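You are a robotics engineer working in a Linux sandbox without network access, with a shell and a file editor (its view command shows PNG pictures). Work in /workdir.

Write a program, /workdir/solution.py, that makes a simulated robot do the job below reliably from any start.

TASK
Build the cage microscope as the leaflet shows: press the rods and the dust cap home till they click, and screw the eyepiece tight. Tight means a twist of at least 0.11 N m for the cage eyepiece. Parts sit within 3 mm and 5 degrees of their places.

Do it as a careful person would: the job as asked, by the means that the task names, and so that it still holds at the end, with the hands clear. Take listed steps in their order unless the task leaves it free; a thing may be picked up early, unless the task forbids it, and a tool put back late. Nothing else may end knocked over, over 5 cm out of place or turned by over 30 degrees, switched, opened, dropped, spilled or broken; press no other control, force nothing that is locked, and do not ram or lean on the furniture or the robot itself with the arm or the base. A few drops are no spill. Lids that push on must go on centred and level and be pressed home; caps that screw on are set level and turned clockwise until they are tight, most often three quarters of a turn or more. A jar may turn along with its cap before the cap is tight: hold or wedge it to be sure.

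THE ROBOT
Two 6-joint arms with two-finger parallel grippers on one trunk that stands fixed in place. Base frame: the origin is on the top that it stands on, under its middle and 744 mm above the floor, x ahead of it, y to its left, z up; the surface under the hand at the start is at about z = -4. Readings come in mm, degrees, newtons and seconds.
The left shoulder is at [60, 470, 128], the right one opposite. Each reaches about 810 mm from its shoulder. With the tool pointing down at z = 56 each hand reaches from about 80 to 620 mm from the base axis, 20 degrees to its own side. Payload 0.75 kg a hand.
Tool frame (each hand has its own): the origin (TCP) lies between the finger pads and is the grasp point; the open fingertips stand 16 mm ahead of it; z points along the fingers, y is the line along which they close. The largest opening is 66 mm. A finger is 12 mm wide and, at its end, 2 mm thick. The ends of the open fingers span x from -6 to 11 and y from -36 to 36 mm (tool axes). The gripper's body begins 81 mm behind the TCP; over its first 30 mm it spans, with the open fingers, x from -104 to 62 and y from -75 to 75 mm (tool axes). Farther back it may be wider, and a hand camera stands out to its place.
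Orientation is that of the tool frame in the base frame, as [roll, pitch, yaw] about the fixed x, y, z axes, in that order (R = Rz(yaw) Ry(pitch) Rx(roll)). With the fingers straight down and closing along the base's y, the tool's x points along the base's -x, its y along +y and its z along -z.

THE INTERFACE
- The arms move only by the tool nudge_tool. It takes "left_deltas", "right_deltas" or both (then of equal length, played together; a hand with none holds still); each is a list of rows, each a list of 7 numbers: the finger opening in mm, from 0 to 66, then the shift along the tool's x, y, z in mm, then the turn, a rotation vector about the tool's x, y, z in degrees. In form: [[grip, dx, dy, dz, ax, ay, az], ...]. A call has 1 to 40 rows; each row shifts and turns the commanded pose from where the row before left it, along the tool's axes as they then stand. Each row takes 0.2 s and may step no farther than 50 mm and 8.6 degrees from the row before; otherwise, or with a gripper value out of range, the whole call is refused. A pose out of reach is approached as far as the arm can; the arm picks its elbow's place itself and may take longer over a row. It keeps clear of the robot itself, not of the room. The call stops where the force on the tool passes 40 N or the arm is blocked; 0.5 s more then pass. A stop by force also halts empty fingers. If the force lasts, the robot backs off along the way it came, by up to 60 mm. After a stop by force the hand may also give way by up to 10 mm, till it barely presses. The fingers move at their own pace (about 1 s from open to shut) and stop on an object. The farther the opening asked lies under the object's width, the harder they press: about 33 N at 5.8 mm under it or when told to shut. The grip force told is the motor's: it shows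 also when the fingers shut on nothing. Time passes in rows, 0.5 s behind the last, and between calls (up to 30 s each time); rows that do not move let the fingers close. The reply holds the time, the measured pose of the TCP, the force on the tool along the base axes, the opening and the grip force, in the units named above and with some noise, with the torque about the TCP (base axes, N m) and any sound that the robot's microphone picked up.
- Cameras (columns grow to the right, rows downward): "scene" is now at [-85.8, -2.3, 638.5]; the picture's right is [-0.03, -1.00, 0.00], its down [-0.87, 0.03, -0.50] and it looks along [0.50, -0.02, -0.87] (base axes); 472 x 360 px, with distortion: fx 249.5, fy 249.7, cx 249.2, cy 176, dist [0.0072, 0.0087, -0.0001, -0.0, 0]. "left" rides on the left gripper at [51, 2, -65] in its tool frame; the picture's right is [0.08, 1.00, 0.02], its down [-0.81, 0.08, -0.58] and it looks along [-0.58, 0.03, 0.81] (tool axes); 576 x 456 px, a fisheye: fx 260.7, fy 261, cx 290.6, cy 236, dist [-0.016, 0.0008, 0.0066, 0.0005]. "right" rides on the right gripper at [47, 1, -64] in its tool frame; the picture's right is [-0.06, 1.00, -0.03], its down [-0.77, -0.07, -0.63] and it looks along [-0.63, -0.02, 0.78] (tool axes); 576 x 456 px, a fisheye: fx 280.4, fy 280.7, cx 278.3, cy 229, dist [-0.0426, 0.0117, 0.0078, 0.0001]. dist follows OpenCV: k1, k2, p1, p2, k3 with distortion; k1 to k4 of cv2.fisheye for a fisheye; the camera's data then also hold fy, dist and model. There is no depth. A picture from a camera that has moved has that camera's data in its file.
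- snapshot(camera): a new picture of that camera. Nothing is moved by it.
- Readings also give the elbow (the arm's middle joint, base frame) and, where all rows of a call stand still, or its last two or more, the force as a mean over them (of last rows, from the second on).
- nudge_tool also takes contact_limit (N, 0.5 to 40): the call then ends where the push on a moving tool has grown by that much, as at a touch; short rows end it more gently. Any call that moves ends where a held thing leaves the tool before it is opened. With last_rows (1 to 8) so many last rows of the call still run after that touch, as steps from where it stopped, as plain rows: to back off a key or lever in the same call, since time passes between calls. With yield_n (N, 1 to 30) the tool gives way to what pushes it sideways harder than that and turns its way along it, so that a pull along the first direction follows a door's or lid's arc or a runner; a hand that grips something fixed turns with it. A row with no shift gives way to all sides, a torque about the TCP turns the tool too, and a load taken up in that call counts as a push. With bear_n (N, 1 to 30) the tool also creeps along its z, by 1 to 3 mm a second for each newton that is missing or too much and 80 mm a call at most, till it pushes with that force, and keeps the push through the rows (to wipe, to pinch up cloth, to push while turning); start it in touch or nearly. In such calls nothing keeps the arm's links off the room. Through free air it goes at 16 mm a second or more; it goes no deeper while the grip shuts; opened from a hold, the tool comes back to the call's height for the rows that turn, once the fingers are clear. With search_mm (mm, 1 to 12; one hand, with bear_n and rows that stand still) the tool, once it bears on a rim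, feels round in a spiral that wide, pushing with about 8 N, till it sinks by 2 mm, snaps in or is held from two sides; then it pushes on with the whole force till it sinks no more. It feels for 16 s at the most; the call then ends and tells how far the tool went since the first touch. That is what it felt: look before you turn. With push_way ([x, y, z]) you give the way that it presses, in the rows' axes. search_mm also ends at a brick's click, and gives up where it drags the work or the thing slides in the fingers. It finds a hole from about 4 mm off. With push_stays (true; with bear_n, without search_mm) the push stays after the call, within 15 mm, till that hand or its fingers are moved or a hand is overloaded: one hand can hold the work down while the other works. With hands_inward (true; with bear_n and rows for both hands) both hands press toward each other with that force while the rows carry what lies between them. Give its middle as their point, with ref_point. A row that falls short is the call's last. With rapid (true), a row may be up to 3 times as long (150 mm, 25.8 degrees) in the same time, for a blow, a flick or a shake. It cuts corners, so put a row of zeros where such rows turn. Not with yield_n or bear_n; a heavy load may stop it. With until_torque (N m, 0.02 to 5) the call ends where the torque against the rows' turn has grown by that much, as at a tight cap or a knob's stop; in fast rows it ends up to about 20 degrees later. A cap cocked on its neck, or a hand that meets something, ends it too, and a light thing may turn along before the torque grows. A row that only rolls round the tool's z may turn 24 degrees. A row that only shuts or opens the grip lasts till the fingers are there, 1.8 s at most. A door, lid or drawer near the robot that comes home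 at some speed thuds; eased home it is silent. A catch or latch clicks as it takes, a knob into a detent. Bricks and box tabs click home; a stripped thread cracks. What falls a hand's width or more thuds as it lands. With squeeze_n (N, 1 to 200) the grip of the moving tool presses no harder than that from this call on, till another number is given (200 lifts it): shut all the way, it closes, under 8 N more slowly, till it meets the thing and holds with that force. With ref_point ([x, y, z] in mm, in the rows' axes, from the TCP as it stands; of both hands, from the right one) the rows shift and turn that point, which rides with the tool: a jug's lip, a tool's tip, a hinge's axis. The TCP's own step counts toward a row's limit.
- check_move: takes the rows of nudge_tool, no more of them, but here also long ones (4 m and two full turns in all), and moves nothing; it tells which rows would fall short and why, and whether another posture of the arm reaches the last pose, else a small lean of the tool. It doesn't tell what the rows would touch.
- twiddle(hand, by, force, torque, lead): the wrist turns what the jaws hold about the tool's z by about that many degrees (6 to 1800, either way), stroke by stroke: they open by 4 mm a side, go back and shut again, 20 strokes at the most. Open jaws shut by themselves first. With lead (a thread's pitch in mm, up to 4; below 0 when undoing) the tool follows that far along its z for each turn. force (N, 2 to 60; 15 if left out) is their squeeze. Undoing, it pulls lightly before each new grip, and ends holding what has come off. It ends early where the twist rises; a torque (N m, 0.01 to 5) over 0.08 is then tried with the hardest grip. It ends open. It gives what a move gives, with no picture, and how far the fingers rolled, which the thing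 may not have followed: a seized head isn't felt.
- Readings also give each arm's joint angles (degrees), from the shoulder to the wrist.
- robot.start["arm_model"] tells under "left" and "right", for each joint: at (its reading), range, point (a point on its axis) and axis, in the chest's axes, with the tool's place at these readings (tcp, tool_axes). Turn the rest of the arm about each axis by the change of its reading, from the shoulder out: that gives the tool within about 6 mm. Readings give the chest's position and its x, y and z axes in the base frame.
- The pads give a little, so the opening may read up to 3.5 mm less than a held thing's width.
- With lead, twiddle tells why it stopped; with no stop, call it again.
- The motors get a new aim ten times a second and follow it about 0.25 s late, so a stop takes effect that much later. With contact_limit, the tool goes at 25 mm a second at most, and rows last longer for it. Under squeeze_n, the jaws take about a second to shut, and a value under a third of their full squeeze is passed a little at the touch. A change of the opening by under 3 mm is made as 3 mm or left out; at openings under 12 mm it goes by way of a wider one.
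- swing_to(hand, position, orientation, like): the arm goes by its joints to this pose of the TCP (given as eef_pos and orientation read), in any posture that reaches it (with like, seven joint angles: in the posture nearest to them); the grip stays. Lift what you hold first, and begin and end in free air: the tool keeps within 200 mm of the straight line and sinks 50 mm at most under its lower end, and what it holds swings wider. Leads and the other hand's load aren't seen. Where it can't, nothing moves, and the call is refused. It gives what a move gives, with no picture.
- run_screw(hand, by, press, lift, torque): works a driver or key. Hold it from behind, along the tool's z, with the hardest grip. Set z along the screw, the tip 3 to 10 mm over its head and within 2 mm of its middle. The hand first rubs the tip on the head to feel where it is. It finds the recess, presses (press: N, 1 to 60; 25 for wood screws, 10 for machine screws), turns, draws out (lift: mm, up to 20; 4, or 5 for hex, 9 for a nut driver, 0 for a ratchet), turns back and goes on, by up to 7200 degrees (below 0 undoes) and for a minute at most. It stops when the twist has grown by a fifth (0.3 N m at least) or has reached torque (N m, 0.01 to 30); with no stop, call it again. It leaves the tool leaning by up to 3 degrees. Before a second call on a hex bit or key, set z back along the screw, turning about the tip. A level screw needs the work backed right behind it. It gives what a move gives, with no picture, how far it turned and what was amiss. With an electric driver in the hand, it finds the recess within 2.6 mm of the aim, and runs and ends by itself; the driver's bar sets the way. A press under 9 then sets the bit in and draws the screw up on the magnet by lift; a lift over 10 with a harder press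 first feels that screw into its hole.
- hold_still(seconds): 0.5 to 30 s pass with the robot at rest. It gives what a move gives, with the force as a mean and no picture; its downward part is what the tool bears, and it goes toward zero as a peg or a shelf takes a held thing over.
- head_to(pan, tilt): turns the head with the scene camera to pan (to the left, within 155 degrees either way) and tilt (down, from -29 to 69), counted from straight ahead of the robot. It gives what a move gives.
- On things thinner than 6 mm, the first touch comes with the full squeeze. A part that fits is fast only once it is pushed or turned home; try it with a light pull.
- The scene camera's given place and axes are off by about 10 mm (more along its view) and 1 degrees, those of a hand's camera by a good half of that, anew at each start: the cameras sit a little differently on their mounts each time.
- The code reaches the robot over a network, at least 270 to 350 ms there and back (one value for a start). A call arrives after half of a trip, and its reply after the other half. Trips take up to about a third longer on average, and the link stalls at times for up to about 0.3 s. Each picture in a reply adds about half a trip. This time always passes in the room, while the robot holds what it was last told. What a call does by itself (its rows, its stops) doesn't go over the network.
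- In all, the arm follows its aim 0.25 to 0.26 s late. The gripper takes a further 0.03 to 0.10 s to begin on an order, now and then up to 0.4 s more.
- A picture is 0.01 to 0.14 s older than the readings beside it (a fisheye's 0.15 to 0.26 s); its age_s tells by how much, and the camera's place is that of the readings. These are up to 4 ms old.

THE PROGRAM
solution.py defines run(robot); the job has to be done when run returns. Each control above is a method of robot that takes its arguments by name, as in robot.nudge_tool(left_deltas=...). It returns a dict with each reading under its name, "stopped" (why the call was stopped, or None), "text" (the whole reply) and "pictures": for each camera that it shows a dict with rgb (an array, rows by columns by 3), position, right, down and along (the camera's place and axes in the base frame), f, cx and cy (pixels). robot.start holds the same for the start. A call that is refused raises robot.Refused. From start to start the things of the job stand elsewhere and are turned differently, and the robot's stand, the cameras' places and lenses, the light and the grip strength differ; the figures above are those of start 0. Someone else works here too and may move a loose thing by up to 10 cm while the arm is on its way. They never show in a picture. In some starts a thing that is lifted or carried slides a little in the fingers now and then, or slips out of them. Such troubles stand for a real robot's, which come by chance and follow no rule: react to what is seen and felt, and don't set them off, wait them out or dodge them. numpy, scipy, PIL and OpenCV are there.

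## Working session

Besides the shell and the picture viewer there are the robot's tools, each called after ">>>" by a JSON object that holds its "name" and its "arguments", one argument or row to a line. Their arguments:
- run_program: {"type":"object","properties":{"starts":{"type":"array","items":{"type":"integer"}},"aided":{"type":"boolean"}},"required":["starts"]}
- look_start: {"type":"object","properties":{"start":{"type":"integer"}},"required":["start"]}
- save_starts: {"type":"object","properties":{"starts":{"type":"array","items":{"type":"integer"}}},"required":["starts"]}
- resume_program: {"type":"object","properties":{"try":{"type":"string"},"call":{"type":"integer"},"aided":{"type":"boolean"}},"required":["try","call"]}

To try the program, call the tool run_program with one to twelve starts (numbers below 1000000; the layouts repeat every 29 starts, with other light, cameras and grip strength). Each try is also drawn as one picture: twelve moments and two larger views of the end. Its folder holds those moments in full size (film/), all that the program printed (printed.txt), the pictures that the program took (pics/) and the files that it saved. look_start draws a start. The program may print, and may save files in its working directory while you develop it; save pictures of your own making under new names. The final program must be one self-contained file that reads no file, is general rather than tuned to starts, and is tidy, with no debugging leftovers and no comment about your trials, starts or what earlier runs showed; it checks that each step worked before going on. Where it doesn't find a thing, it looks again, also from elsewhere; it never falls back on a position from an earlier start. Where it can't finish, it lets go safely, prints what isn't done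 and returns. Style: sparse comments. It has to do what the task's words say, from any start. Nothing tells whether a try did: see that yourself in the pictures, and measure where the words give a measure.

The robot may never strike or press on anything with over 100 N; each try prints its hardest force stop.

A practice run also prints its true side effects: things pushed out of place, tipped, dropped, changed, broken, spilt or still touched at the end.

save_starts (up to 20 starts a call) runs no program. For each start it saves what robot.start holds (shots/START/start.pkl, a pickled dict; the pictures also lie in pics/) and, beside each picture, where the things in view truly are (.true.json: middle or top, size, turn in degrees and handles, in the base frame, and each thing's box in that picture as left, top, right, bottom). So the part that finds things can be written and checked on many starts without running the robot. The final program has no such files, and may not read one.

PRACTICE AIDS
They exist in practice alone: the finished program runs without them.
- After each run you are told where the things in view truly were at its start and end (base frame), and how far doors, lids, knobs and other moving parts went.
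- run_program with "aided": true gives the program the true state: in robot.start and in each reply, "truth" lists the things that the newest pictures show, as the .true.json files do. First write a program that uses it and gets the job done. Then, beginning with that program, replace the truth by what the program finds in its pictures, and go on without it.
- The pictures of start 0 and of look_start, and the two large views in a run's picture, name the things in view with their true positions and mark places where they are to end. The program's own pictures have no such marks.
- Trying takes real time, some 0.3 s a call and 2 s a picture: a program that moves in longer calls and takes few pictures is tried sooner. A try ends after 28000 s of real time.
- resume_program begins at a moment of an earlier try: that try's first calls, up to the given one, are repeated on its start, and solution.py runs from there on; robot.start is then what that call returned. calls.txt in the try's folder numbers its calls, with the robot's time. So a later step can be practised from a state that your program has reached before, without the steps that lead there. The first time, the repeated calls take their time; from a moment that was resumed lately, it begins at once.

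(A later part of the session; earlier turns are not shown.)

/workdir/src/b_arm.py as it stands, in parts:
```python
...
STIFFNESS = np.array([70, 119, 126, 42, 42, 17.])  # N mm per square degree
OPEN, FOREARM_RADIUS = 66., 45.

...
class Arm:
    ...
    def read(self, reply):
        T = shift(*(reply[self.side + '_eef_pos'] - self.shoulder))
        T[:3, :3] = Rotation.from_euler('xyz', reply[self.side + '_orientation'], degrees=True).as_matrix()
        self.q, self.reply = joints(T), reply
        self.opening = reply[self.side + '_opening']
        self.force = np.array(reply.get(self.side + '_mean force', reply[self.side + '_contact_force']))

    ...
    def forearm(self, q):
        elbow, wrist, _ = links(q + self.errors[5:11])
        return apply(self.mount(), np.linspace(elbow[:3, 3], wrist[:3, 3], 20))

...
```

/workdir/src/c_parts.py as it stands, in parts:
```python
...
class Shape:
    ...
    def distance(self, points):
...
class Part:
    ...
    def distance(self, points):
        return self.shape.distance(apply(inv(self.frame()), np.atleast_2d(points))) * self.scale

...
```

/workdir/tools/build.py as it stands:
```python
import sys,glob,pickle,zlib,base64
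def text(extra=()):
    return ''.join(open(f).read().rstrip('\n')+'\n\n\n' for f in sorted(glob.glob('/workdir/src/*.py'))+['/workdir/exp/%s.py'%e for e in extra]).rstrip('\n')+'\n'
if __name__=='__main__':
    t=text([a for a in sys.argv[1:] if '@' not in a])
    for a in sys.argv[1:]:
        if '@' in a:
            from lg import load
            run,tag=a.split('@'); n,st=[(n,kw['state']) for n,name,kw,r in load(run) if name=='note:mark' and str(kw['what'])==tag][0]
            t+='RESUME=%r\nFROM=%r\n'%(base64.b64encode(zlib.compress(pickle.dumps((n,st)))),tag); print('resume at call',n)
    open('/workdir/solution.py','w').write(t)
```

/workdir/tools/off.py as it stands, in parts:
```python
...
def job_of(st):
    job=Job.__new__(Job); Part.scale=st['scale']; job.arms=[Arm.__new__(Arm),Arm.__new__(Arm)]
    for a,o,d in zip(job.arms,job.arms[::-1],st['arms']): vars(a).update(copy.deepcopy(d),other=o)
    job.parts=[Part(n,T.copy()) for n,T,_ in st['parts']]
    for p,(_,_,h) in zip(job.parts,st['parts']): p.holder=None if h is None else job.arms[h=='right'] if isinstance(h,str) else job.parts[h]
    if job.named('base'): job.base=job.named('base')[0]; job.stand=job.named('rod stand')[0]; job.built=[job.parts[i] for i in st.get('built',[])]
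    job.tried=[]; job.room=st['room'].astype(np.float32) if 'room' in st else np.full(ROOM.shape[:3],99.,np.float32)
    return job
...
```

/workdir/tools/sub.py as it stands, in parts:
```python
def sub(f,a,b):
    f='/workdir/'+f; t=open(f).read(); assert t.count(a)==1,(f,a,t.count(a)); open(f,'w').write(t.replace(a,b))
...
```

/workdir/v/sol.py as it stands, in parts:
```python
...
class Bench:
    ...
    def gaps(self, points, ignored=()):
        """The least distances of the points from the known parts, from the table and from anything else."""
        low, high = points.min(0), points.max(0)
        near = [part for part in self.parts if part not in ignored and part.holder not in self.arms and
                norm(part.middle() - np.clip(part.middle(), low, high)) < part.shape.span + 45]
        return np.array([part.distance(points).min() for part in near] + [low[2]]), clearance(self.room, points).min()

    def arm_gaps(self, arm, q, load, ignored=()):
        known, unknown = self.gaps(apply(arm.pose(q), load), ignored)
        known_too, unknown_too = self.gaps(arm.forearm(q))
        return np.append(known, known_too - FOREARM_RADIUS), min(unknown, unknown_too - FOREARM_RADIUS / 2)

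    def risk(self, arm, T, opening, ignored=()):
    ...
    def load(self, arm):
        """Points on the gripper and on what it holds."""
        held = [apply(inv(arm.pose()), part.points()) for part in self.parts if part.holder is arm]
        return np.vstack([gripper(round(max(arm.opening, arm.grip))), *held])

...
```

```bash
cd /workdir && cat src/g_job.py
```

```text
# ---------------------------------------------------------------- the job

# Where the right hand surveys the table from: pads' x, y, z, turn and lean. The left one mirrors it.
VIEWS = [(330, -470, 260, 0, 0), (430, -300, 250, 20, 10), (420, -100, 240, 60, 25), (290, -130, 260, 0, 0),
         (330, -150, 230, -80, 22), (170, -210, 250, 160, 0), (200, -200, 230, -10, 35), (250, -380, 230, 90, 35),
         (420, -330, 240, 140, 35)]

# The leaflet's order: each part, its seat over the base's bottom, and the height at which it begins to engage.
Step = namedtuple('Step', 'name seat entry')
STEPS = [Step('lamp', (0, 0, 10), 24), *[Step('rod', (x, y, 10), 24) for x, y in 20 * CORNERS],
         Step('plate', (0, 0, 40), 138), Step('target cell', (0, 0, 46), 52), Step('short tube', (0, 0, 52), 64),
         Step('plate', (0, 0, 72), 138), Step('objective', (0, 0, 78), 84), Step('long tube', (0, 0, 84), 96),
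         Step('head plate', (0, 0, 116), 138), Step('eyepiece', (0, 0, 130.5), 133), Step('dust cap', (0, 0, 157), 167)]
CAGED = 'target cell', 'short tube', 'objective', 'long tube'
NESTED = *CAGED, 'eyepiece', 'dust cap'
CLICKING = 'rod', 'dust cap'
THREAD = 3.5  # mm that the eyepiece sinks as it is screwed in
TIGHT = .11  # N m
TRIES = 6


class Scout(Bench):
    """Finds the things and keeps track of them."""

    def survey(self, aside=0):
        pictures = []
        for arm in self.arms:
            for x, y, z, turn, lean in VIEWS:
                self.go(arm, tool_at([x + aside, -y * arm.sign, z - aside / 2], (aside - turn) * arm.sign, lean))
                pictures.append(arm.snapshot())
        return pictures

    def take_stock(self):
        for arm in self.arms:
            arm.swing(arm.solve(tool_at([330, 470 * arm.sign, 260], 0, 0)))
        names, pictures = ['base', 'rod stand'] + [step.name for step in STEPS if step.name != 'rod'], self.survey()
        self.parts = calibrate(self.arms, pictures, [name for name in names if name != 'eyepiece'])
        self.room = free_room(pictures, self.parts)
        for name in names:
            if len(self.named(name)) < names.count(name):
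                self.parts.append(self.seek(name, pictures, self.parts, EMPTY))
        self.room = free_room(pictures, self.parts)
        self.base, self.stand = self.named('base')[0], self.named('rod stand')[0]
        for y in (-67.5, -22.5, 22.5, 67.5):
            rod = Part('rod', shift(0, y * Part.scale, 5 * Part.scale), self.stand)
            fit_rod(best_views(pictures, rod.middle(), 8), rod, self.parts)
            self.parts.append(rod)

    def named(self, name):
        return [part for part in self.parts if part.name == name]

    def seek(self, name, pictures, known, room, hints=()):
        """Takes a closer look at the likeliest places; where that fails, looks over the whole table anew."""
        def margin(score, part):
            return score - {'rod': .56, 'eyepiece': .4}.get(name, .5) - .18 * (clearance(room, part.middle()[None])[0] < 0)

        for aside in (25, -25, None):
            pictures, guesses = [picture.without(known) for picture in pictures], []
            for place in itertools.chain(strays(pictures, SHAPES[name], known, room, 12), hints):
                score, guess = tumbled(best_views(pictures, place, 4), name, place, known)
                guesses.append((margin(score, guess), guess))
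                if margin(score, guess) > .1:
                    break
            for _, guess in sorted((g for g in guesses if g[0] > -.25), key=lambda g: -g[0])[:3]:
                with contextlib.suppress(Trouble):
                    closer = [picture.without(known) for picture in self.views(guess.middle(), 15, 90, 3)]
                    poses = [guess.local, tumbled(closer, name, guess.middle(), known)[1].local]
                    score, part = refine(closer, name, poses, known)
                    if margin(score, part) > 0:
                        return part
            if aside:
                pictures = self.survey(aside)
        raise Lost(f'the {name} is not to be found')

    def locate(self, part):
        """Checks that a part is where it was last known to be, and looks around for it if not."""
        (x, y, z), old = part.middle(), part.pose()
        known = [other for other in self.parts if part not in (other, other.holder) and other.holder not in self.arms]
        views = self.views([x, y, min(z, 60)], 15, 190, 5)
        pictures = list(itertools.islice(views, 2))
        if part.name == 'rod' and part.holder and fit_rod(pictures, part, self.parts) > .4:
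            return
        if track(pictures, part, [2, 2, .5, 0, 0, 2], self.parts) > (.5 if part.name in STEADY else .65):
            return
        T = self.seek(part.name, [*pictures, *views], known, self.room, [part.middle()]).local
        if part.name in STEADY:
            turn = heading((inv(old) @ T)[:, 0])
            T = T @ rot(z=wrap(turn, part.shape.period) - turn)
        part.holder, part.local = None, T

    def confirm(self, part, picture):
        if part.holder is self.stand:
            score = 1.3 * track([picture], part, [.5, .5, .5, .7, .7, 0], self.parts, shift(*part.at(11)))
        else:
            score = track_widely([picture], part, [[d, d, .4, 0, 0, 2] for d in (1.5, 5)], self.parts)
        if score < .42:
            raise Trouble(f'the {part.name} is not where it was')

    def in_hand(self, part, picture):
        if not holds(part.holder, part):
            raise Trouble(f'the {part.name} has slipped')
        pads = picture.arm.pose() @ shift(*PAD)
        x, _, z = part.pose()[:3, 2] @ pads[:3, :3]
        pads = pads @ rot(y=heading([z, x]))
        if part.name != 'rod':
            track_widely([picture], part, [[.8, .5, slide, 1, 1, 1] for slide in (.8, 6)], self.parts, pads)
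            return
        for _ in range(2):
            track_widely([picture], part, [[0, .4, slide, .4, 0, 0] for slide in (.6, 6)], self.parts, pads)
            find_foot(picture, part, pads)


class Job(Scout):
    """The steps of the build."""

    def seat(self, step):
        return self.base.pose() @ shift(*Part.scale * np.array(step.seat))

    def rise(self, step):
        top = max(part.at(part.shape.height)[2] for part in members(self.base, self.parts))
        return (step.entry * Part.scale + 25 if step.name == 'rod' else top + 15) - self.seat(step)[2, 3]

    def take(self, part, plan):
        arm = plan.arm
        if part.holder is arm:
            return
        part.place(plan.start)
        self.tried.append(plan.start @ plan.grasp)
        self.go(arm, shift(z=25) @ part.pose() @ plan.grasp @ shift(z=-35))
        self.confirm(part, arm.snapshot())
        T = part.pose() @ plan.grasp
        arm.grip = plan.opening
        arm.hover(T, PAD, 1.2)
        self.confirm(part, arm.snapshot())
        if norm((part.pose() @ plan.grasp - arm.pose())[:3, 3]) > 4.5:
            raise Trouble(f'the fingers are not at the {part.name}')
        if part.middle()[2] < 4:
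            arm.glide(np.array([0, 0, -2.]))
        arm.set_grip(0)
        part.grasp = plan.grasp
        part.holder, part.local = arm, inv(arm.pose()) @ part.pose()
        part.local[1, 3] -= apply(part.local @ plan.grasp, PAD)[1]
        if not holds(arm, part):
            raise Trouble(f'the fingers missed the {part.name}')
        arm.move(shift(z=35) @ T, 6)

    def let_go(self, part, holder=None, rise=40):
        arm = part.holder
        arm.swing(arm.q)
        T = part.pose()
        arm.set_grip(jaws(part, 3))
        part.holder = holder
        part.place(T)
        arm.move(shift(z=rise) @ arm.pose(), 5)
        arm.grip = OPEN

    def set_down(self, part, T):
        self.go(part.holder, shift(z=20) @ T)
        part.holder.move(shift(z=-1.5) @ T, 3)
        self.let_go(part)

    def lay_aside(self, part):
        arm = part.holder
        poses = [place @ rot(z=turn) @ shift(*-part.middle()) @ arm.pose()
                 for place in itertools.islice(self.open_places(part), 12) for turn in range(0, 360, 30)]
        poses = [shift(z=-apply(T, self.load(arm))[:, 2].min()) @ T for T in poses]
        self.set_down(part, min(poses, key=lambda T: self.risk(arm, shift(z=15) @ T, OPEN)))

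    def choose(self, step):
        loose = [part for part in self.named(step.name) if part not in self.built]
        return min(loose, key=lambda part: self.onward(step, part).cost)

    def onward(self, step, part, start=None):
        """The plan to build a part in straight from a pose."""
        grasps, rod = upright_grasps(part.name), part.name == 'rod'
        if abs((part.pose() if start is None else start)[2, 2]) < .9:
            if part.name in CAGED and part.holder not in self.arms:
                return NO_PLAN
            grasps = turning_grasps(part.shape, 45)[::2 if rod else 1] + grasps
        return self.plan(part, self.seat(step), grasps, self.rise(step) + 70 * (rod and part.holder not in self.arms), start)

    def fetch(self, step, part):
        """Takes a part so that it can be built in; where that is awkward, by way of another place."""
        for _ in range(4):
            plan = self.onward(step, part)
            detour = self.staging(step, part) if plan.cost > 12 else NO_PLAN
            if detour.cost + 3 >= plan.cost:
                break
            self.take(part, detour)
            self.set_down(part, detour.goal @ inv(part.local))
            self.locate(part)
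        self.take(part, feasible(self.onward(step, part), part))

    def staging(self, step, part):
        """A move to an open place that brings the part nearer to a pose from which it can be built in."""
        tilt = min(part.tilt(), 180 - part.tilt()) if part.name in REVERSIBLE else part.tilt()
        places, options = list(itertools.islice(self.open_places(part), 12)), []
        for after in [90] if part.name == 'rod' else [after for after in (0, 90, 180) if -125 < after - tilt < 60]:
            grasps = turning_grasps(part.shape, (tilt + after) / 2) if tilt > 10 else upright_grasps(part.name, LEANS)
            if after == 90 and abs(tilt - 90) < 30:
                grasps = carrying_grasps(part)
            grasps = [grasp for grasp in grasps if self.plan(part, None, [grasp]) is not NO_PLAN][:8]
            for place, turn in itertools.product(places, range(0, 360, 60) if after == 90 else (0, 45)):
                T = place @ rot(z=turn) @ part.shape.resting(after)
                first = self.plan(part, T, grasps) if len(options) < 6 else NO_PLAN
                if first.cost < np.inf:
                    then = self.onward(step, part, T).cost
                    if after and part.name != 'rod':
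                        tipped = place @ rot(z=turn) @ part.shape.resting(after - 90)
                        then = min(then, 6 + self.plan(part, tipped, turning_grasps(part.shape, after - 45), 0, T).cost)
                    options += [first._replace(cost=first.cost / 2 + then)] * bool(then < np.inf)
            if options:
                break
        return min(options, key=lambda plan: plan.cost, default=NO_PLAN)

    def insert(self, step, part):
        plan = feasible(self.onward(step, part), part)
        arm, base, seat = plan.arm, self.base.pose(), inv(self.base.pose()) @ plan.goal
        entry = (step.entry - step.seat[2]) * Part.scale
        if step.name in NESTED:
            seat[:2, 3] = self.built[-1].local[:2, 3]

        def tool(height):
            return shift(z=height) @ self.base.pose() @ seat @ inv(part.local)

        def height():
            return (part.pose() - self.base.pose() @ seat)[2, 3]

        def outlook(height):
            """Where to wait and look. A rod's foot only shows well before a plain corner of the base."""
            T = tool(height)
            if step.name != 'rod':
                return T
            eye, foot = (T @ arm.eye())[:3, 3], (T @ part.local)[:3, 3]
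            corner = apply(self.base.frame(), [*39 * np.sign(step.seat[:2]), step.entry])
            return shift(*corner - foot + (eye - foot) * (foot - corner)[2] / (eye - foot)[2]) @ T

        def feel():
            """The tool's pose with the rod's foot on the base, which tells how far the rod has slid."""
            T = outlook(entry + 25)
            for depth in range(12, 45, 4):
                arm.move(shift(z=-depth) @ T, 3)
                felt = arm.pose()
                if (felt - T)[2, 3] + depth > 5:
                    break
            arm.move(T, 4)
            return felt

        def look(felt=None):
            picture, self.base.local = arm.snapshot(), base
            if track([picture], self.base, [1.2, 1.2, .7, .2, .2, .7], self.parts, shift(*self.base.at(step.entry))) < .4:
                raise Trouble('the base is not where it was')
            if felt is not None:
                part.local = part.local @ shift(z=self.base.at(step.entry)[2] + .5 - (felt @ part.local)[2, 3])
            self.in_hand(part, picture)

        self.go(arm, outlook(self.rise(step)))
        for attempt in range(10):
            look(feel() if step.name == 'rod' and attempt in (2, 5, 8) else None)
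            if height() > entry + 35:
                arm.move(tool(height() - 5), 3)
                arm.move(tool(entry + 18), 5)
                look()
            T = shift(*.5 * attempt ** .5 * rot(z=137 * attempt)[:2, 0]) @ tool(entry + 2.5)
            foot = part.local[:3, 3]
            arm.hover(T, foot, .55)
            arm.sink(foot, apply(T, foot) - [0, 0, 7], .25)
            if entry - 3.5 < height() < entry - 1:
                arm.glide(np.array([0, 0, -2.5]))
            if height() < max(entry - 3, 1.6 + .05 * attempt):
                arm.heard = ''
                arm.move(tool(-1.5), 3)
                if height() < 5:
                    break
            arm.move(tool(entry + 18), 4)
            if step.name == 'rod':
                arm.move(outlook(entry + 25))
        else:
            raise Trouble(f'the {part.name} does not go in')
        for _ in range(8):
            if step.name in CLICKING and 'snap' not in arm.heard and height() > -2:
                arm.bear(5)
        part.fast = 'snap' in arm.heard
        if not holds(arm, part):
            raise Trouble(f'the {part.name} has slipped')
        self.let_go(part, self.base, max(40, self.rise(step) - 10))
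        part.local = part.seat = seat

    def get_at(self, part, grasps, opening, rise=0):
        plan = feasible(self.plan(part, None, grasps), part)
        arm, T = plan.arm, plan.start @ plan.grasp
        self.go(arm, shift(z=30) @ T)
        arm.set_grip(opening)
        arm.hover(shift(z=rise) @ T, PAD, .7)
        return arm, T

    def draw_base_near(self):
        """Pulls the base by its bore, if a hand could not be held upright over the eyepiece."""
        def distance(by):
            return min(norm((self.base.middle() + by - arm.mount()[:3, 3])[:2]) for arm in self.arms)

        def cost(by):
            known, unknown = self.gaps(self.base.points() + by, [self.base])
            return max(distance(by), 520) + 30 * np.exp(-min(*known[:-1], unknown) / 4) + .1 * norm(by)

        home = self.base.middle()
        for _ in range(2):
            if distance(0) > 541:
                ways = grid(*[np.arange(-45, 46, 3.)] * 2, [0]).reshape(-1, 3)
                by = min(ways[norm(self.base.middle() + ways - home, axis=1) < 45], key=cost)
                arm, T = self.get_at(self.base, pokes(17), 0)
                for way in (by + 8 * by / (norm(by) + 1), by, by + [0, 0, 40]):
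                    arm.move(shift(*way) @ T, 3)
                arm.grip = OPEN
                self.locate(self.base)

    def press(self, part):
        """Pushes on a part's top with the shut fingers till it clicks."""
        arm, T = self.get_at(part, pokes(part.shape.height), 0, 5)
        arm.heard = ''
        arm.sink(PAD, apply(T, PAD) - [0, 0, 3], .25)
        for _ in range(14):
            if 'snap' not in arm.heard and arm.force[2] < 32 and (arm.pose() - T)[2, 3] > -5:
                arm.bear(5)
        part.fast = 'snap' in arm.heard or arm.force[2] >= 32
        arm.move(shift(z=30) @ T, 5)
        arm.grip = OPEN

    def screw(self, part):
        """Turns the eyepiece clockwise, stroke by stroke, and in small steps once the twist rises."""
        grasp = shift(x=-PAD[0]) @ upright_grasps(part.name)[0]
        arm, T = self.get_at(part, [grasp], jaws(part, 8))
        arm.swing(arm.q)
        arm.roll(-160 - arm.q[5])
        idle = np.median([arm.twist() for _ in range(5)])
        for _ in range(9):
            arm.roll(-150 - arm.q[5])
            arm.set_grip(0)
            if not holds(arm, part):
                raise Trouble(f'the fingers missed the {part.name}')
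            if arm.roll(280, until_torque=.1):
                arm.swing(arm.q)
                twists = [0, 0]
                while len(twists) < 14 and not part.fast:
                    twists.append(arm.twist() - idle)
                    part.fast = min(twists[-2:]) > 1.6 * TIGHT
            arm.set_grip(jaws(part, 8))
            if part.fast:
                part.seat = shift(z=-THREAD * Part.scale) @ part.seat
                break
        arm.move(shift(z=30) @ arm.pose(), 5)
        arm.grip = OPEN

    def seated(self, part):
        seat = self.base.pose() @ part.seat
        off = part.middle() - apply(seat, [0, 0, Part.scale * part.shape.height / 2])
        return norm(off) < 2.5 and (part.tilt() < 4.5 or part.name in REVERSIBLE and part.tilt() > 175.5)

    def inspect(self, part):
        """Checks from the side that the part sits on its seat."""
        pictures, others = [], [other for other in self.parts if other is not part]
        self.base.local = shift(*self.base.local[:2, 3]) @ rot(z=heading(self.base.local[:, 0]))
        for picture in self.views(part.middle(), 35, 110, 3):
            pictures.append(picture)
            track(pictures, self.base, [1.5, 1.5, .3, 0, 0, 1], others)
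            part.local = part.seat
            if track(pictures, part, [.7, .7, 2, 1, 1, 1], self.parts) > .35 and self.seated(part):
                return
        part.local = part.seat
        if not (part.fast and part.name in CLICKING):
            raise Trouble(f'the {part.name} does not sit right')

    def recover(self, step, part, thoroughly):
        """Gets the hands clear and finds out how things now stand."""
        for arm in self.arms:
            if part.holder is arm and not holds(arm, part):
                part.holder, part.local = None, shift(z=10 - part.middle()[2]) @ part.pose()
            if arm.grip < OPEN:
                if part.holder is not arm:
                    arm.set_grip(max(arm.grip, arm.opening + 5))
                arm.move(shift(z=50) @ arm.pose(), 5)
                arm.grip = 0 if part.holder is arm else OPEN
        if part.holder in self.arms and part.name != 'rod':
            self.lay_aside(part)
        self.locate(self.base)
        if step.name == 'rod':
            self.locate(self.stand)
        if part.holder not in self.arms:
            self.locate(part)
            if self.seated(part):
                part.holder, part.local = self.base, part.seat
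            elif part.holder is self.base:
                part.holder, part.local = None, part.pose()
        for other in self.parts:
            if not other.holder and other not in (part, self.base, self.stand):
                if thoroughly or other.distance(part.points()).min() < 15:
                    self.locate(other)

    def build_in(self, step, part):
        if part.holder is not self.base:
            self.fetch(step, part)
            self.insert(step, part)
        if step.name == 'eyepiece' and not part.fast:
            self.screw(part)
        if step.name in CLICKING and not part.fast:
            self.press(part)
        if step.name in ('eyepiece', *CLICKING) and not part.fast:
            raise Trouble(f'the {part.name} is not fast')
        self.inspect(part)
        self.built.append(part)

    def carry_out(self, step):
        part, self.tried = self.choose(step), []
        part.seat = shift(*Part.scale * np.array(step.seat))
        for attempt in range(TRIES):
            try:
                if attempt:
                    self.recover(step, part, attempt == 3)
                return self.build_in(step, part)
            except Trouble as trouble:
                if attempt == TRIES - 1 or isinstance(trouble, Lost):
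                    raise

    def clear_hands(self):
        for part in self.parts:
            if part.holder in self.arms:
                self.lay_aside(part)
        for arm in self.arms:
            self.park(arm)


def run(robot):
    job = Job(robot)
    try:
        job.take_stock()
        job.draw_base_near()
        for step in STEPS:
            job.carry_out(step)
        print('The microscope is built.')
    except Trouble as trouble:
        print(f'Stopped: {trouble}. Not built in:', ', '.join(step.name for step in STEPS[len(job.built):]))
    try:
        job.clear_hands()
    except Trouble as trouble:
        print(f'The hands are not clear: {trouble}.')
```

```bash
cd /workdir && ls tools runs | head -120 && cat tools/off.py tools/h4.py exp/dev.py exp/e8.py exp/e9.py
```

```text
runs:
002_start1
004_start0
005_start0
006_start0
006_start29
007_start0
008_start0
008_start1
008_start2
008_start3
008_start4
008_start5
009_start0
010_start0
011_start0
011_start1
011_start11
011_start12
011_start16
011_start2
011_start21
011_start23
011_start27
011_start28
011_start3
011_start9
012_start0
013_start0
014_start0
015_start0
016_start0
017_start0
018_start0
019_start0
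020_start0
020_start2
020_start3
020_start4
020_start5
021_start3
022_start3
023_start3
024_start3
025_start3
026_start1
026_start12
026_start13
026_start16
026_start2
026_start21
026_start23
026_start26
026_start27
026_start28
026_start6
026_start7
027_start1
027_start12
027_start13
027_start16
027_start2
027_start21
027_start23
027_start26
027_start27
027_start28
028_start1
028_start10
028_start12
028_start16
028_start2
028_start21
028_start4
028_start5
028_start6
028_start7
028_start8
028_start9
029_start11
029_start14
029_start15
029_start17
029_start18
029_start19
029_start20
029_start22
029_start24
029_start25

tools:
build.py
dr.sh
f1.py
f10.py
f2.py
f3.py
f4.py
f5.py
f6.py
f7.py
f8.py
f9.py
g1.py
g10.py
g2.py
g3.py
g4.py
g5.py
g6.py
g7.py
g8.py
g9.py
h1.py
h10.py
h11.py
h12.py
h13.py
h2.py
h3.py
import sys,time; sys.path[:0]=['/workdir/tools','/workdir/v']
import build,os; open('/workdir/v/sol%d.tmp'%os.getpid(),'w').write(build.text()); os.rename('/workdir/v/sol%d.tmp'%os.getpid(),'/workdir/v/sol.py')
import sol; from sol import *
from lg import *
np.set_printoptions(suppress=True,precision=2,linewidth=220)
NAMES={'cage base':'base','lamp puck':'lamp','cage plate':'plate','target cell':'target cell','short spacer tube':'short tube','objective cell':'objective','long spacer tube':'long tube','head plate':'head plate','cage eyepiece':'eyepiece','dust cap':'dust cap','rod stand':'rod stand','cage rod':'rod'}
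class Fake:
    def __init__(s,st): s.start={**st,'pictures':{c:dec(p) for c,p in st['pictures'].items()}}
def arms_of(run):
    f=Fake(load(run)[0][3]); return {h:Arm(f,h) for h in ('left','right')}
def pic_of(arms,s):
    a=arms[s['h']]; a.read(s['r']); p=Picture(a,s['pic']); p.tag=s['tag']; p.rgb=s['pic']['rgb']; p.truth=s['truth']; return p
def all_truth(run):
    th={}
    for n,name,kw,r in load(run):
        for t in r.get('truth',[]):
            if t['name'] in NAMES and not any(u['name']==t['name'] and norm(np.subtract(u['centre'],t['centre']))<(20 if t['name'] in('cage rod','cage plate') else 1e4) for u in th.values()): th[len(th)]=t
    return list(th.values())
def draw(p,parts,k=1,others=(),im=None,col=(255,0,255),box=None,gam=.7):
    x0,y0,w,h=box or (0,0,576,456)
    if im is None:
        src=getattr(p,'rgb',p.image); M=np.array([[k,0,-x0*k+(k-1)/2],[0,k,-y0*k+(k-1)/2]],float)
        im=cv2.warpAffine((255*(src/255.)**gam).astype(np.uint8),M,(int(w*k),int(h*k)),flags=cv2.INTER_CUBIC)
    for part in parts:
        for u in p.outline(part,others)[1]: cv2.circle(im,tuple(int(v) for v in ((u-[x0,y0]+.5)*k-.5)*16),14,col,-1,cv2.LINE_AA,4)
    return im
def around(p,part,size=420,others=(),pad=1.25,gam=.7):
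    u=p.outline(part)[1]
    if not len(u): return np.zeros((size,size,3),np.uint8)
    c=(u.min(0)+u.max(0))/2; w=np.ptp(u,axis=0).max()*pad+10
    return draw(p,[part],size/w,others,box=(c[0]-w/2,c[1]-w/2,w,w),gam=gam)
def calibrated(st,run=None):
    run=run or f'/workdir/runs/011_start{st}'; arms=arms_of(run)
    E,Part.scale,pp,F=pickle.load(open(f'/workdir/v/cal{st}.pkl','rb'))
    for a,e in zip(arms.values(),E): a.errors=e
    return list(arms.values()),[pic_of(arms,s) for s in snaps(run) if s['h']!='scene'],[Part(n,T) for n,T in pp]
class J0: pass
def job_of(st):
    job=Job.__new__(Job); Part.scale=st['scale']; job.arms=[Arm.__new__(Arm),Arm.__new__(Arm)]
    for a,o,d in zip(job.arms,job.arms[::-1],st['arms']): vars(a).update(copy.deepcopy(d),other=o)
    job.parts=[Part(n,T.copy()) for n,T,_ in st['parts']]
    for p,(_,_,h) in zip(job.parts,st['parts']): p.holder=None if h is None else job.arms[h=='right'] if isinstance(h,str) else job.parts[h]
    if job.named('base'): job.base=job.named('base')[0]; job.stand=job.named('rod stand')[0]; job.built=[job.parts[i] for i in st.get('built',[])]
    job.tried=[]; job.room=st['room'].astype(np.float32) if 'room' in st else np.full(ROOM.shape[:3],99.,np.float32)
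    return job
_L={}
def moment(run,n,after=True):
    """job state and picture of snapshot call n (after the fits on it)"""
    L=_L.setdefault(run,None) or load(run); _L[run]=L
    st=[kw['state'] for m,name,kw,r in L if name=='note:snap' and m==n-1][0]
    kw,r=[(kw,r) for m,name,kw,r in L if name=='snapshot' and m==n][0]
    job=job_of(st); arm=job.arms[kw['camera']=='right']; d=dec(r['pictures'][kw['camera']]); p=Picture(arm,d); p.rgb=d['rgb']; p.truth=r.get('truth'); p.n=n
    f=[kw['state'] for m,name,kw,r in L if name=='note:fit' and kw['pic']==n]
    if after and f:
        job=job_of(f[-1]); p.arm=job.arms[kw['camera']=='right']
    return job,p
# planner dry run from the stock mark: h4.py RUN...
from off import *
for run in sys.argv[1:]:
    st=[kw['state'] for m,nm,kw,r in load(run) if nm=='note:mark' and str(kw['what'])=='0'][0]; job=job_of(st); out=[]; t=time.time()
    for step in STEPS:
        part=job.choose(step); plan=job.onward(step,part); s=f'{plan.cost:.0f}'
        if plan.cost>12:
            d=job.staging(step,part); s+=f'/{d.cost:.0f}'
        out.append(step.name[:3]+' '+s)
        part.holder=job.base; part.local=shift(*Part.scale*np.array(step.seat)); job.built.append(part)
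    print(run[-7:],*out,round(time.time()-t),flush=True)
import pickle, time, traceback, os, sys, base64, zlib
np.set_printoptions(suppress=True,precision=2,linewidth=200)
LONG={'base':'cage base','lamp':'lamp puck','plate':'cage plate','target cell':'target cell','short tube':'short spacer tube','objective':'objective cell','long tube':'long spacer tube','head plate':'head plate','eyepiece':'cage eyepiece','dust cap':'dust cap','rod stand':'rod stand','rod':'cage rod'}
class Log:
    def __init__(s, robot):
        global LOG; LOG=s
        s.r=robot; s.start=robot.start; s.Refused=robot.Refused; s.n=0; s.last=robot.start; s.t0=time.time()
        s.f=open('log.pkl','wb'); s.txt=open('dev.txt','w'); s.dump('start',{},robot.start)
    def dump(s,name,kw,rep):
        rep=dict(rep)
        rep['pictures']={c:{**p,'rgb':cv2.imencode('.png',p['rgb'])[1]} for c,p in rep.get('pictures',{}).items()}
        pickle.dump((s.n,name,kw,rep),s.f); s.f.flush()
    def note(s,tag,**kw): pickle.dump((s.n,'note:'+tag,kw,{}),s.f); s.f.flush()
    def __getattr__(s,name):
        def call(**kw):
            rep=getattr(s.r,name)(**kw); s.n+=1; s.last=rep; s.dump(name,kw,rep)
            odd={k:v for k,v in rep.items() if v and not k.startswith(('left','right','chest','head','time','text','pictures','truth','stops so'))} if 0 else {k:v for k,v in rep.items() if not k.startswith(('left','right','chest','head','time','text','pictures','truth','stops so','taken')) and v is not None}
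            if odd: say('   !',name,odd)
            return rep
        return call
def say(*a): print(f'[{LOG.n}]',*[round(float(v),2) if isinstance(v,(float,np.floating)) else v for v in a],file=LOG.txt,flush=True)
def state(job):
    idx=lambda h: None if h is None else h.side if h in job.arms else job.parts.index(h)
    return dict(built=[job.parts.index(p) for p in job.built],scale=Part.scale,parts=[(p.name,p.local.copy(),idx(p.holder)) for p in job.parts],arms=[{k:copy.deepcopy(v) for k,v in vars(a).items() if k not in('robot','other','reply')} for a in job.arms])
def restore(job,st,robot):
    Part.scale=st['scale']; job.robot=robot; job.arms=[Arm.__new__(Arm),Arm.__new__(Arm)]
    for a,o,d in zip(job.arms,job.arms[::-1],st['arms']): vars(a).update(copy.deepcopy(d),robot=robot,other=o)
    job.parts=[Part(n,T.copy()) for n,T,_ in st['parts']]
    for p,(_,_,h) in zip(job.parts,st['parts']): p.holder=None if h is None else job.arms[h=='right'] if isinstance(h,str) else job.parts[h]
    job.built=[job.parts[i] for i in st.get('built',[])]
    for a in job.arms: a.heard=''
    job.tried=[]
    if job.named('base'): job.base=job.named('base')[0]; job.stand=job.named('rod stand')[0]
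    if 'room' in st: job.room=st['room'].astype(np.float32)
def mark(job,tag):
    LOG.note('mark',what=tag,state={**state(job),'room':np.clip(job.room,-4,120).astype(np.int8)}); say('==== mark',tag,'real',round(time.time()-LOG.t0),'cpu',round(time.process_time()))
def true_of(part):
    c=[t for t in LOG.last.get('truth',[]) if t['name']==LONG[part.name]]
    if not c: return None
    t=min(c,key=lambda t:norm(t['centre']-part.middle())); return t['centre'],t['yaw'],t['tilt']
def wrapm(cls,name):
    def deco(f):
        old=getattr(cls,name) if isinstance(cls,type) else globals()[name]
        new=lambda *a,**k: f(old,*a,**k)
        setattr(cls,name,new) if isinstance(cls,type) else globals().__setitem__(name,new)
    return deco
JOB=None
@wrapm(Arm,'snapshot')
def _(old,arm):
    LOG.note('snap',what=sys._getframe(2).f_code.co_name,state=state(JOB)); p=old(arm); p.n=LOG.n; return p
@wrapm(None,'track')
def _(old,pictures,part,*a,**k):
    T=part.pose(); r=old(pictures,part,*a,**k)
    if JOB.base and part in JOB.parts:
        LOG.note('fit',pic=pictures[-1].n,part=JOB.parts.index(part),state=state(JOB))
        say('fit',part.name,'held' if part.holder in JOB.arms else '',r,(part.pose()-T)[:3,3],turn_of(part.pose()@inv(T)))
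    return r
def held(arm):
    return [(p.name,(inv(JOB.base.pose())@p.pose())[:3,3]/Part.scale,true_of(p)) for p in JOB.parts if p.holder is arm]
@wrapm(Arm,'hover')
def _(old,arm,T,point,*a,**k):
    n=LOG.n; r=old(arm,T,point,*a,**k); say('hover',apply(arm.pose(),point)-apply(T,point),turn_of(arm.pose()@inv(T)),LOG.n-n); return r
for m in ('sink','move','glide','bear'):
    @wrapm(Arm,m)
    def _(old,arm,*a,m=m,**k):
        r=old(arm,*a,**k)
        if sys._getframe(2).f_code.co_name in('insert','engage','press','screw','lower'): say(' ',m,*sum(held(arm),()),arm.force)
        return r
@wrapm(Job,'take')
def _(old,job,part,plan):
    say('take',part.name,plan.arm.side,'cost',plan.cost,'lean',round(np.degrees(np.arctan2(plan.grasp[0,2],-plan.grasp[2,2]))),plan.arm.solve(plan.start@plan.grasp).round(),plan.arm.solve(plan.goal@plan.grasp).round(),'to',plan.goal[:3,3].round())
    r=old(job,part,plan); say('opening',plan.arm.opening,'width',part.shape.width*Part.scale); return r
def dev_job(robot):
    global JOB
    robot=Log(robot)
    if 'RESUME' in globals():
        n,st=pickle.loads(zlib.decompress(base64.b64decode(RESUME))); JOB=Job.__new__(Job); restore(JOB,st,robot); robot.n=n
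    else: JOB=Job(robot)
    return JOB
def tr(name='cage eyepiece'):
    return [(t['centre'],t['yaw']) for t in LOG.last.get('truth',[]) if t['name'] in(name,'cage base')]
@wrapm(Arm,'roll')
def _(old,arm,a,**k):
    try: return old(arm,a,**k)
    finally: say('  roll',round(a),arm.q[5],(inv(JOB.base.pose())@arm.pose())[:3,3],arm.reply[arm.side+'_wrist_torque'],arm.force,tr())
def _init(s,*a): Exception.__init__(s,*a); say('TROUBLE',str(a[0])[:100],'<',' '.join(f.name for f in traceback.extract_stack()[-9:-1] if f.name not in('<lambda>','_')))
Trouble.__init__=_init
@wrapm(Job,'carry_out')
def _(old,job,step):
    i=STEPS.index(step)
    if i<len(job.built): return
    mark(job,i); old(job,step); part=job.built[-1]; say('done',part.name,part.local[:3,3]/Part.scale,part.fast,true_of(part),true_of(job.base))
@wrapm(Job,'take_stock')
def _(old,job):
    if 'FROM' not in globals(): old(job); mark(job,'stock')
@wrapm(None,'tumbled')
def _(old,pictures,name,place,*a):
    r=old(pictures,name,place,*a); say('  tumbled',name,[p.n for p in pictures],r[0],r[1].middle().round(),round(r[1].tilt()),'cpu',round(time.process_time())); return r
@wrapm(None,'fit_rod')
def _(old,pictures,rod,*a):
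    r=old(pictures,rod,*a); say('fit_rod',[p.n for p in pictures],r,rod.middle().round(),rod.tilt()); return r
@wrapm(Job,'__init__')
def _(old,job,robot):
    global JOB
    JOB=job
    if 'RESUME' in globals():
        n,st=pickle.loads(zlib.decompress(base64.b64decode(RESUME))); restore(job,st,robot); robot.n=n
    else: old(job,robot)
@wrapm(None,'run')
def _(old,robot):
    try: old(Log(robot)); say('END',len(JOB.built),'real',round(time.time()-LOG.t0),'cpu',round(time.process_time()))
    except Exception: say('CRASH',traceback.format_exc())

# practice only: the fingers let go on the way, to exercise the recovery
DROP={}
@wrapm(Job,'carry_out')
def _(old,job,step):
    if 'rng' not in DROP:
        r=DROP['rng']=np.random.default_rng(int(abs(job.arms[0].bracket[:3,3]).sum()*1000)+SALT)
        DROP['steps']=PICK(r); say('DROPS',DROP['steps'])
    DROP['armed']=STEPS.index(step) in DROP['steps']; DROP['leg']=DROP['rng'].choice([0,1,1,1,2]); old(job,step)
@wrapm(Arm,'follow')
def _(old,arm,way,*a,**k):
    if DROP.get('armed') and sys._getframe(2).f_code.co_name=='travel' and held(arm):
        DROP['leg']-=1
        if DROP['leg']<0:
            DROP['armed']=False; old(arm,way[:max(1,int(len(way)*DROP['rng'].random()))],0); say('DROPPING',held(arm))
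            arm.set_grip(arm.opening+5); arm.set_grip(0); raise Trouble('let go on purpose')
    return old(arm,way,*a,**k)
SALT=0
def PICK(r): return [int(r.integers(1,5))]*(r.random()<.5)+r.choice([0,5,6,7,8,9,10,11,12,13],4,replace=False).tolist()
```

```bash
cd /workdir && cat runs/029_start15/printed.txt | tail -5; grep -n "TROUBLE\|take \|DROPP" runs/029_start15/dev.txt | cut -c1-220 | tail -30; ls runs/029_start15; cat tools/lg.py; cat tools/tr.sh tools/dr.sh
```

```text
23:[80] take lamp right cost 4.25 lean 42 [ 54.  42.  75. -49.  47.  82.] [  62.   34.   87.   38.   81. -127.] to [152. -35.  11.]
29:[94] TROUBLE the fingers are not at the lamp < carry_out build_in fetch take
32:[119] take lamp right cost 4.22 lean 42 [ 54.  42.  75. -50.  47.  82.] [  62.   34.   87.   38.   81. -127.] to [151. -35.  11.]
39:[136] DROPPING [('lamp', array([197.78, -56.86,  69.68]), ([366.0, -57.0, 80.0], -153.0, 38))]
40:[138] TROUBLE let go on purpose < carry_out build_in insert go travel
45:[191] take lamp right cost 14.63 lean 135 [ 73.  21. 119. -60.  56. -51.] [  32.   41.   81.   49.   68. -113.] to [418. -93.  13.]
55:[213] take lamp right cost 4.96 lean 53 [ 61.  58.  45. -33.  98. -59.] [  33.   31.  105.   79.   44. -122.] to [410. -80.   0.]
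65:[240] take lamp right cost 2.9 lean 0 [  49.   39.   70.   -1.   72. -126.] [ 78.  24.  94.  -2.  63. 114.] to [151. -35.  11.]
83:[274] take rod left cost 0.15 lean 0 [-52.  17.  85.  -2.  77. 115.] [-77.  28.  67.  -0.  86. -85.] to [169. -11.  11.]
104:[324] take rod left cost 0.62 lean 0 [-48.  21.  79.  -0.  79. 120.] [-82.  28.  67.  -0.  86. -45.] to [128. -17.  10.]
135:[378] take rod left cost 0.52 lean 0 [-43.  27.  70.  -0.  82. 130.] [ -82.   38.   50.   -0.   93. -105.] to [133. -58.  10.]
160:[421] take rod left cost 0.46 lean 0 [-38.  33.  60.  -2.  85. 131.] [ -77.   39.   49.   -0.   93. -100.] to [176. -53.  10.]
181:[470] take plate right cost 6.17 lean 42 [   4.   19.  122.   39.   68. -142.] [  64.   39.   75.   32.   94. -132.] to [152. -34.  42.]
188:[483] DROPPING [('plate', array([ 56.4 , -42.41, 186.12]), ([213.0, -71.0, 197.0], 175.0, 1))]
190:[485] TROUBLE let go on purpose < carry_out build_in insert go travel
195:[533] take plate right cost 6.22 lean 42 [  54.   35.   86.   33.   86. -131.] [  64.   39.   75.   32.   94. -132.] to [152. -35.  43.]
213:[564] take target cell right cost 7.46 lean 54 [  35.   19.  131.   49.   72. -151.] [  56.   23.  107.   61.   67. -124.] to [152. -35.  49.]
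237:[598] take short tube right cost 8.51 lean 58 [  36.   39.   93.   58.   76. -131.] [  55.   24.  108.   64.   69. -127.] to [152. -35.  56.]
261:[643] take plate right cost 5.3 lean 0 [ 54.  14. 117.  -2.  51.  54.] [78. 21. 89. -2. 71. 69.] to [152. -35.  77.]
279:[681] take objective left cost 7.0 lean 54 [-24.  34.  99. -42.  87. 145.] [-62.  22. 102. -69.  53. 108.] to [152. -35.  84.]
286:[695] DROPPING [('objective', array([165.63, 170.28,  57.7 ]), ([296.0, 169.0, 63.0], -68.0, 2))]
287:[697] TROUBLE let go on purpose < carry_out build_in insert go travel
292:[747] take objective left cost 13.66 lean 135 [-22.  27. 112. -53.  63. -47.] [-75.  59.  45.  46.  71. -90.] to [340. -90.  13.]
306:[772] take objective right cost 9.1 lean -61 [  44.   47.   61.   18.   95. -139.] [ 54.  23. 107.  65.  73.  53.] to [152. -35.  84.]
332:[837] TROUBLE the objective does not sit right < run carry_out build_in inspect
384:[1126] TROUBLE the objective is not to be found < carry_out recover locate seek
436:[1428] TROUBLE the objective is not to be found < carry_out recover locate seek
dev.txt
log.pkl
pics
printed.txt
solution.py
import pickle,cv2,numpy as np,glob,os
def find(run):
    if os.path.isdir(str(run)): return run
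    return sorted(glob.glob(f'/workdir/runs/{int(run):03d}_*'))[0]
def load(run):
    p=glob.glob(find(run)+'/**/log.pkl',recursive=True)[0]; out=[]
    with open(p,'rb') as f:
        while True:
            try: out.append(pickle.load(f))
            except Exception: break
    return out
def dec(p): 
    return {**p,'rgb':cv2.imdecode(p['rgb'],1)} if p['rgb'].ndim<3 else p
def sheet(ims,cols,path,labels=None):
    h=max(i.shape[0] for i in ims);w=max(i.shape[1] for i in ims);rows=-(-len(ims)//cols)
    M=np.zeros((rows*h,cols*w,3),np.uint8)
    for k,i in enumerate(ims):
        y,x=k//cols*h,k%cols*w; M[y:y+i.shape[0],x:x+i.shape[1]]=i if i.ndim==3 else i[...,None]
        if labels:
            cv2.putText(M,str(labels[k]),(x+3,y+14),0,0.45,(0,0,0),3); cv2.putText(M,str(labels[k]),(x+3,y+14),0,0.45,(255,255,0),1)
    cv2.imwrite(path,M[...,::-1])
def snaps(run):
    out=[];tag='';last=None
    for n,name,kw,r in load(run):
        if name=='note:snap': tag=kw['what']
        elif name=='snapshot': out.append(dict(n=n,tag=tag,h=kw['camera'],pic=dec(list(r['pictures'].values())[0]),r=last,truth=r.get('truth')))
        elif 'left_eef_pos' in r: last=r
    return out
#!/bin/bash
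# tr.sh RUN : troubles of all starts
for d in /workdir/runs/$1_start*; do echo "== $(basename $d)"; grep -E "TROUBLE|CRASH|END|Error" $d/dev.txt | grep -v "torque grew" | sed 's/run carry_out//; s/carry_out //; s/build_in //; s/stopped in row//' | cut -c1-${2:-130} | head -${3:-9}; done
#!/bin/bash
# dr.sh RUN : drops and what followed
for d in /workdir/runs/$1_start${2:-*}; do [ -f $d/dev.txt ] || continue; echo "== $(basename $d)"; python3 - $d/dev.txt <<'PY'
import sys,re
L=open(sys.argv[1]).read().split('\n'); on=False; last=None; prev=None
for l in L:
    if 'torque grew' in l or 'on purpose' in l or ' ! ' in l: continue
    if 'DROPPING' in l or 'TROUBLE' in l: on=True
    if 'tumbled' in l: last=l; continue
    if re.search('CRASH|END|Error',l) or on and re.search(r'DROPPING|TROUBLE|\] take |\] done',l):
        if last and on: print('   ',re.sub(r'\s+',' ',last.split(']',2)[2]))
        if 'DROPPING' in l: l=re.sub(r"\[\('([a-z ]+)'.*\]\), \(",r'\1 ',l)
        if '] take' in l: l=re.sub(r' \[.*','',l)
        if '] done' in l: l=l.split(' [')[0]; on=False
        l=re.sub(r'stopped in row \d+ |; the commanded.*<|run |carry_out |build_in |follow send command|\(the readings.*<','',l)
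        if l.split(']')[-1]!=prev: print(l[:120])
        prev=l.split(']')[-1]
    if '] take' in l or 'TROUBLE' in l or 'mark' in l: last=None
PY
done
```

```bash
cd /workdir/tools && cat > i1.py <<'E'
# nearest forearm axis distance to known parts over runs
from off import *
for run in sys.argv[1:]:
    job=None; res=[]
    for n,name,kw,r in load(run):
        if name.startswith('note') and 'state' in kw and kw['state']['parts']: job=job_of(kw['state'])
        elif job and 'left_eef_pos' in r:
            for a in job.arms:
                a.read(r); P=a.forearm(a.q)
                d=[(p.distance(P).min(),p.name,int(p.distance(P).argmin())) for p in job.parts if p.holder not in job.arms]
                d=min(d); res.append((round(d[0]),n,a.side,d[1],d[2],a.q.round().tolist(),round(norm(a.force)),round(P[:,2].min())))
    res.sort(); out=[]
    for x in res:
        if all(abs(x[1]-y[1])>15 for y in out): out.append(x)
        if len(out)>2: break
    print(run[-11:],*out,sep='\n   ')
E
python3 i1.py ../runs/029_start15 ../runs/029_start18 ../runs/029_start19 ../runs/029_start20 ../runs/028_start5 ../runs/028_start16 ../runs/029_start17
```

```text
029_start15
   (38, 769, 'left', 'rod', 17, [-75.0, 58.0, 46.0, 47.0, 69.0, -91.0], 10, 173)
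   (90, 222, 'right', 'rod', 19, [61.0, 59.0, 44.0, -33.0, 99.0, -60.0], 12, 177)
   (117, 690, 'left', 'eyepiece', 19, [-24.0, 34.0, 100.0, -42.0, 87.0, 145.0], 5, 143)
029_start18
   (68, 998, 'left', 'rod', 15, [-63.0, 43.0, 77.0, 49.0, 48.0, -83.0], 5, 165)
   (73, 274, 'left', 'rod', 19, [-55.0, 34.0, 86.0, 27.0, 41.0, -60.0], 4, 193)
   (82, 394, 'left', 'rod', 19, [-49.0, 19.0, 124.0, -39.0, 77.0, 153.0], 2, 157)
029_start19
   (57, 558, 'right', 'rod', 16, [45.0, 41.0, 90.0, -39.0, 96.0, 147.0], 2, 131)
   (77, 752, 'right', 'rod', 19, [38.0, 27.0, 110.0, -51.0, 76.0, 142.0], 3, 155)
   (78, 690, 'right', 'rod', 19, [64.0, 24.0, 107.0, 46.0, 82.0, -137.0], 3, 186)
029_start20
   (53, 1106, 'right', 'rod', 19, [49.0, 36.0, 91.0, -64.0, 37.0, 92.0], 3, 159)
   (56, 1089, 'right', 'rod', 19, [49.0, 36.0, 91.0, -65.0, 37.0, 94.0], 3, 159)
   (84, 910, 'left', 'rod', 19, [-71.0, 41.0, 72.0, -31.0, 65.0, 92.0], 4, 198)
/028_start5
   (82, 397, 'right', 'rod', 19, [49.0, 33.0, 104.0, -44.0, 89.0, 148.0], 4, 134)
   (98, 646, 'right', 'head plate', 19, [54.0, 33.0, 95.0, 50.0, 70.0, -121.0], 5, 166)
   (125, 555, 'right', 'rod', 19, [28.0, 23.0, 107.0, -39.0, 97.0, 147.0], 3, 188)
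028_start16
   (65, 658, 'right', 'rod', 19, [33.0, 16.0, 120.0, -39.0, 62.0, 130.0], 3, 185)
   (73, 746, 'right', 'eyepiece', 13, [51.0, 41.0, 79.0, -46.0, 63.0, 104.0], 4, 166)
   (87, 89, 'right', 'rod', 18, [61.0, 46.0, 62.0, 1.0, 42.0, 1.0], 2, 206)
029_start17
   (125, 86, 'right', 'rod', 19, [69.0, 30.0, 86.0, -2.0, 67.0, 132.0], 3, 232)
   (208, 129, 'right', 'rod', 19, [63.0, 23.0, 83.0, 8.0, 66.0, -39.0], 8, 304)
   (249, 156, 'left', 'rod', 12, [-54.0, 37.0, 41.0, -14.0, 92.0, 46.0], 7, 337)
```

```bash
cd /workdir/tools && cat sub.py && cat > /tmp/ed.py <<'E'
from sub import *
sub('f_plan',"""        known_too, unknown_too = self.gaps(arm.forearm(q))
        return np.append(known, known_too - FOREARM_RADIUS), min(unknown, unknown_too - FOREARM_RADIUS / 2)
""","""        return np.append(known, 2 * (self.gaps(arm.forearm(q))[0].min() - FOREARM_RADIUS)), unknown
""")
sub('f_plan',"< part.shape.span + 45]","< part.shape.span + 60]")
sub('b_arm',"66., 45.","66., 44.")
E
python3 - < /tmp/ed.py; (python3 h4.py ../runs/029_start1{8,9} ../runs/029_start20 & python3 h4.py ../runs/028_start5 ../runs/028_start16 ../runs/029_start17; wait)
```

```text
def sub(f,a,b):
    f='/workdir/'+f; t=open(f).read(); assert t.count(a)==1,(f,a,t.count(a)); open(f,'w').write(t.replace(a,b))
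def cut(f,a,b,new):
    f='/workdir/'+f; t=open(f).read(); i=t.index(a); j=t.index(b,i+1) if b else len(t); open(f,'w').write(t[:i]+new+t[j:])
_start5 lam 3 rod 0 rod 0 rod 1 rod 1 pla 7 tar 8 sho 9 pla inf/8 obj 9 lon 7 hea 5 eye 16/9 dus 7 32
start16 lam 4 rod 1 rod 2 rod 1 rod 1 pla 8 tar 8 sho 19/13 pla 9 obj 8 lon 7 hea 10 eye 5 dus 7 30
start18 lam 3 rod 1 rod 2 rod 5 rod 13/inf pla 6 tar 9 sho 10 pla 6 obj 9 lon 7 hea 12 eye 3 dus 6 69
start17 lam 3 rod 0 rod 1 rod 1 rod 1 pla 7 tar 8 sho 9 pla 8 obj 10 lon 8 hea 14/11 eye 4 dus 6 24
start19 lam 4 rod 1 rod 3 rod 2 rod 2 pla 15/12 tar 9 sho 10 pla 12/13 obj 9 lon 7 hea 11 eye 11 dus 6 28
start20 lam 5 rod 1 rod 1 rod 1 rod 1 pla 6 tar 8 sho inf/13 pla 7 obj 8 lon 9 hea 6 eye 9 dus 5 28Traceback (most recent call last):
  File "<stdin>", line 2, in <module>
  File "/workdir/tools/sub.py", line 2, in sub
    f='/workdir/'+f; t=open(f).read(); assert t.count(a)==1,(f,a,t.count(a)); open(f,'w').write(t.replace(a,b))
                       ~~~~^^^
FileNotFoundError: [Errno 2] No such file or directory: '/workdir/f_plan'
```

```bash
cd /workdir/tools && sed -i "s/sub('f_plan'/sub('src\/f_plan.py'/; s/sub('b_arm'/sub('src\/b_arm.py'/" /tmp/ed.py && python3 - < /tmp/ed.py; (python3 h4.py ../runs/029_start1{8,9} ../runs/029_start20 & python3 h4.py ../runs/028_start5 ../runs/028_start16 ../runs/029_start17; wait); for r in 029_start18 029_start19 029_start20 028_start5 028_start16; do echo $r; grep "\] take" ../runs/$r/dev.txt | awk '{for(i=1;i<=NF;i++) if($i=="cost") printf "%s %s, ", $3, $(i+1)}'; echo; done
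```

```text
start18 lam 3 rod 0 rod 0 rod 0 rod 0 pla 6 tar 9 sho 10 pla 6 obj 9 lon 7 hea 7 eye 3 dus 6 23
_start5 lam 3 rod 0 rod 0 rod 1 rod 1 pla 6 tar 8 sho 9 pla inf/8 obj 9 lon 7 hea 5 eye 16/9 dus 5 33
start19 lam 4 rod 0 rod 0 rod 1 rod 1 pla 9 tar 9 sho 10 pla 8 obj 9 lon 7 hea 7 eye 8 dus 4 25
start16 lam 4 rod 0 rod 0 rod 0 rod 0 pla 7 tar 8 sho 11 pla 6 obj 8 lon 7 hea 8 eye 4 dus 7 26
start20 lam 4 rod 1 rod 1 rod 1 rod 1 pla 6 tar 8 sho inf/12 pla 5 obj 8 lon 9 hea 6 eye 9 dus 5 31
start17 lam 3 rod 0 rod 0 rod 1 rod 1 pla 7 tar 8 sho 9 pla 7 obj 10 lon 8 hea 7 eye 4 dus 6 25
029_start18
lamp 3.11, rod 0.1, rod 0.17, rod 0.26, rod 0.36, plate 5.94, plate 5.94, target 8.54, target 19.65, target 9.36, target 8.38, short 10.09, plate 5.9, objective 9.16, objective 23.19, objective 22.77, objective 8.29, objective 8.51, objective 12.57, objective 12.06, long 6.94, head 6.78, eyepiece 3.52, dust 5.51, 
029_start19
lamp 4.32, rod 0.24, rod 0.48, rod 0.47, rod 0.61, rod 0.89, plate 9.06, target 8.43, target 12.94, short 10.15, plate 8.26, objective 8.99, long 7.02, head 7.51, eyepiece 8.09, 
029_start20
lamp 3.83, lamp 10.43, rod 0.47, rod 0.52, rod 0.51, rod 0.61, rod 16.01, rod 8.42, plate 5.86, plate 5.91, plate 6.36, target 7.91, short 11.89, short 10.24, plate 5.09, objective 7.53, objective 16.04, objective 11.73, long 9.11, head 5.98, head 4.83, eyepiece 9.64, dust 4.39, 
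028_start5
lamp 3.1, rod 0.47, rod 0.47, rod 0.56, rod 0.85, plate 6.39, target 8.27, short 9.45, plate 7.86, plate 5.76, objective 8.95, long 7.22, head 4.8, eyepiece 9.01, eyepiece 1.74, dust 4.84, 
028_start16
lamp 3.85, rod 0.1, rod 0.13, rod 0.12, rod 0.17, plate 7.12, target 7.65, target 8.39, short 11.53, plate 6.36, objective 8.43, long 7.28, head 7.99, eyepiece 4.22, dust 5.98, 
```

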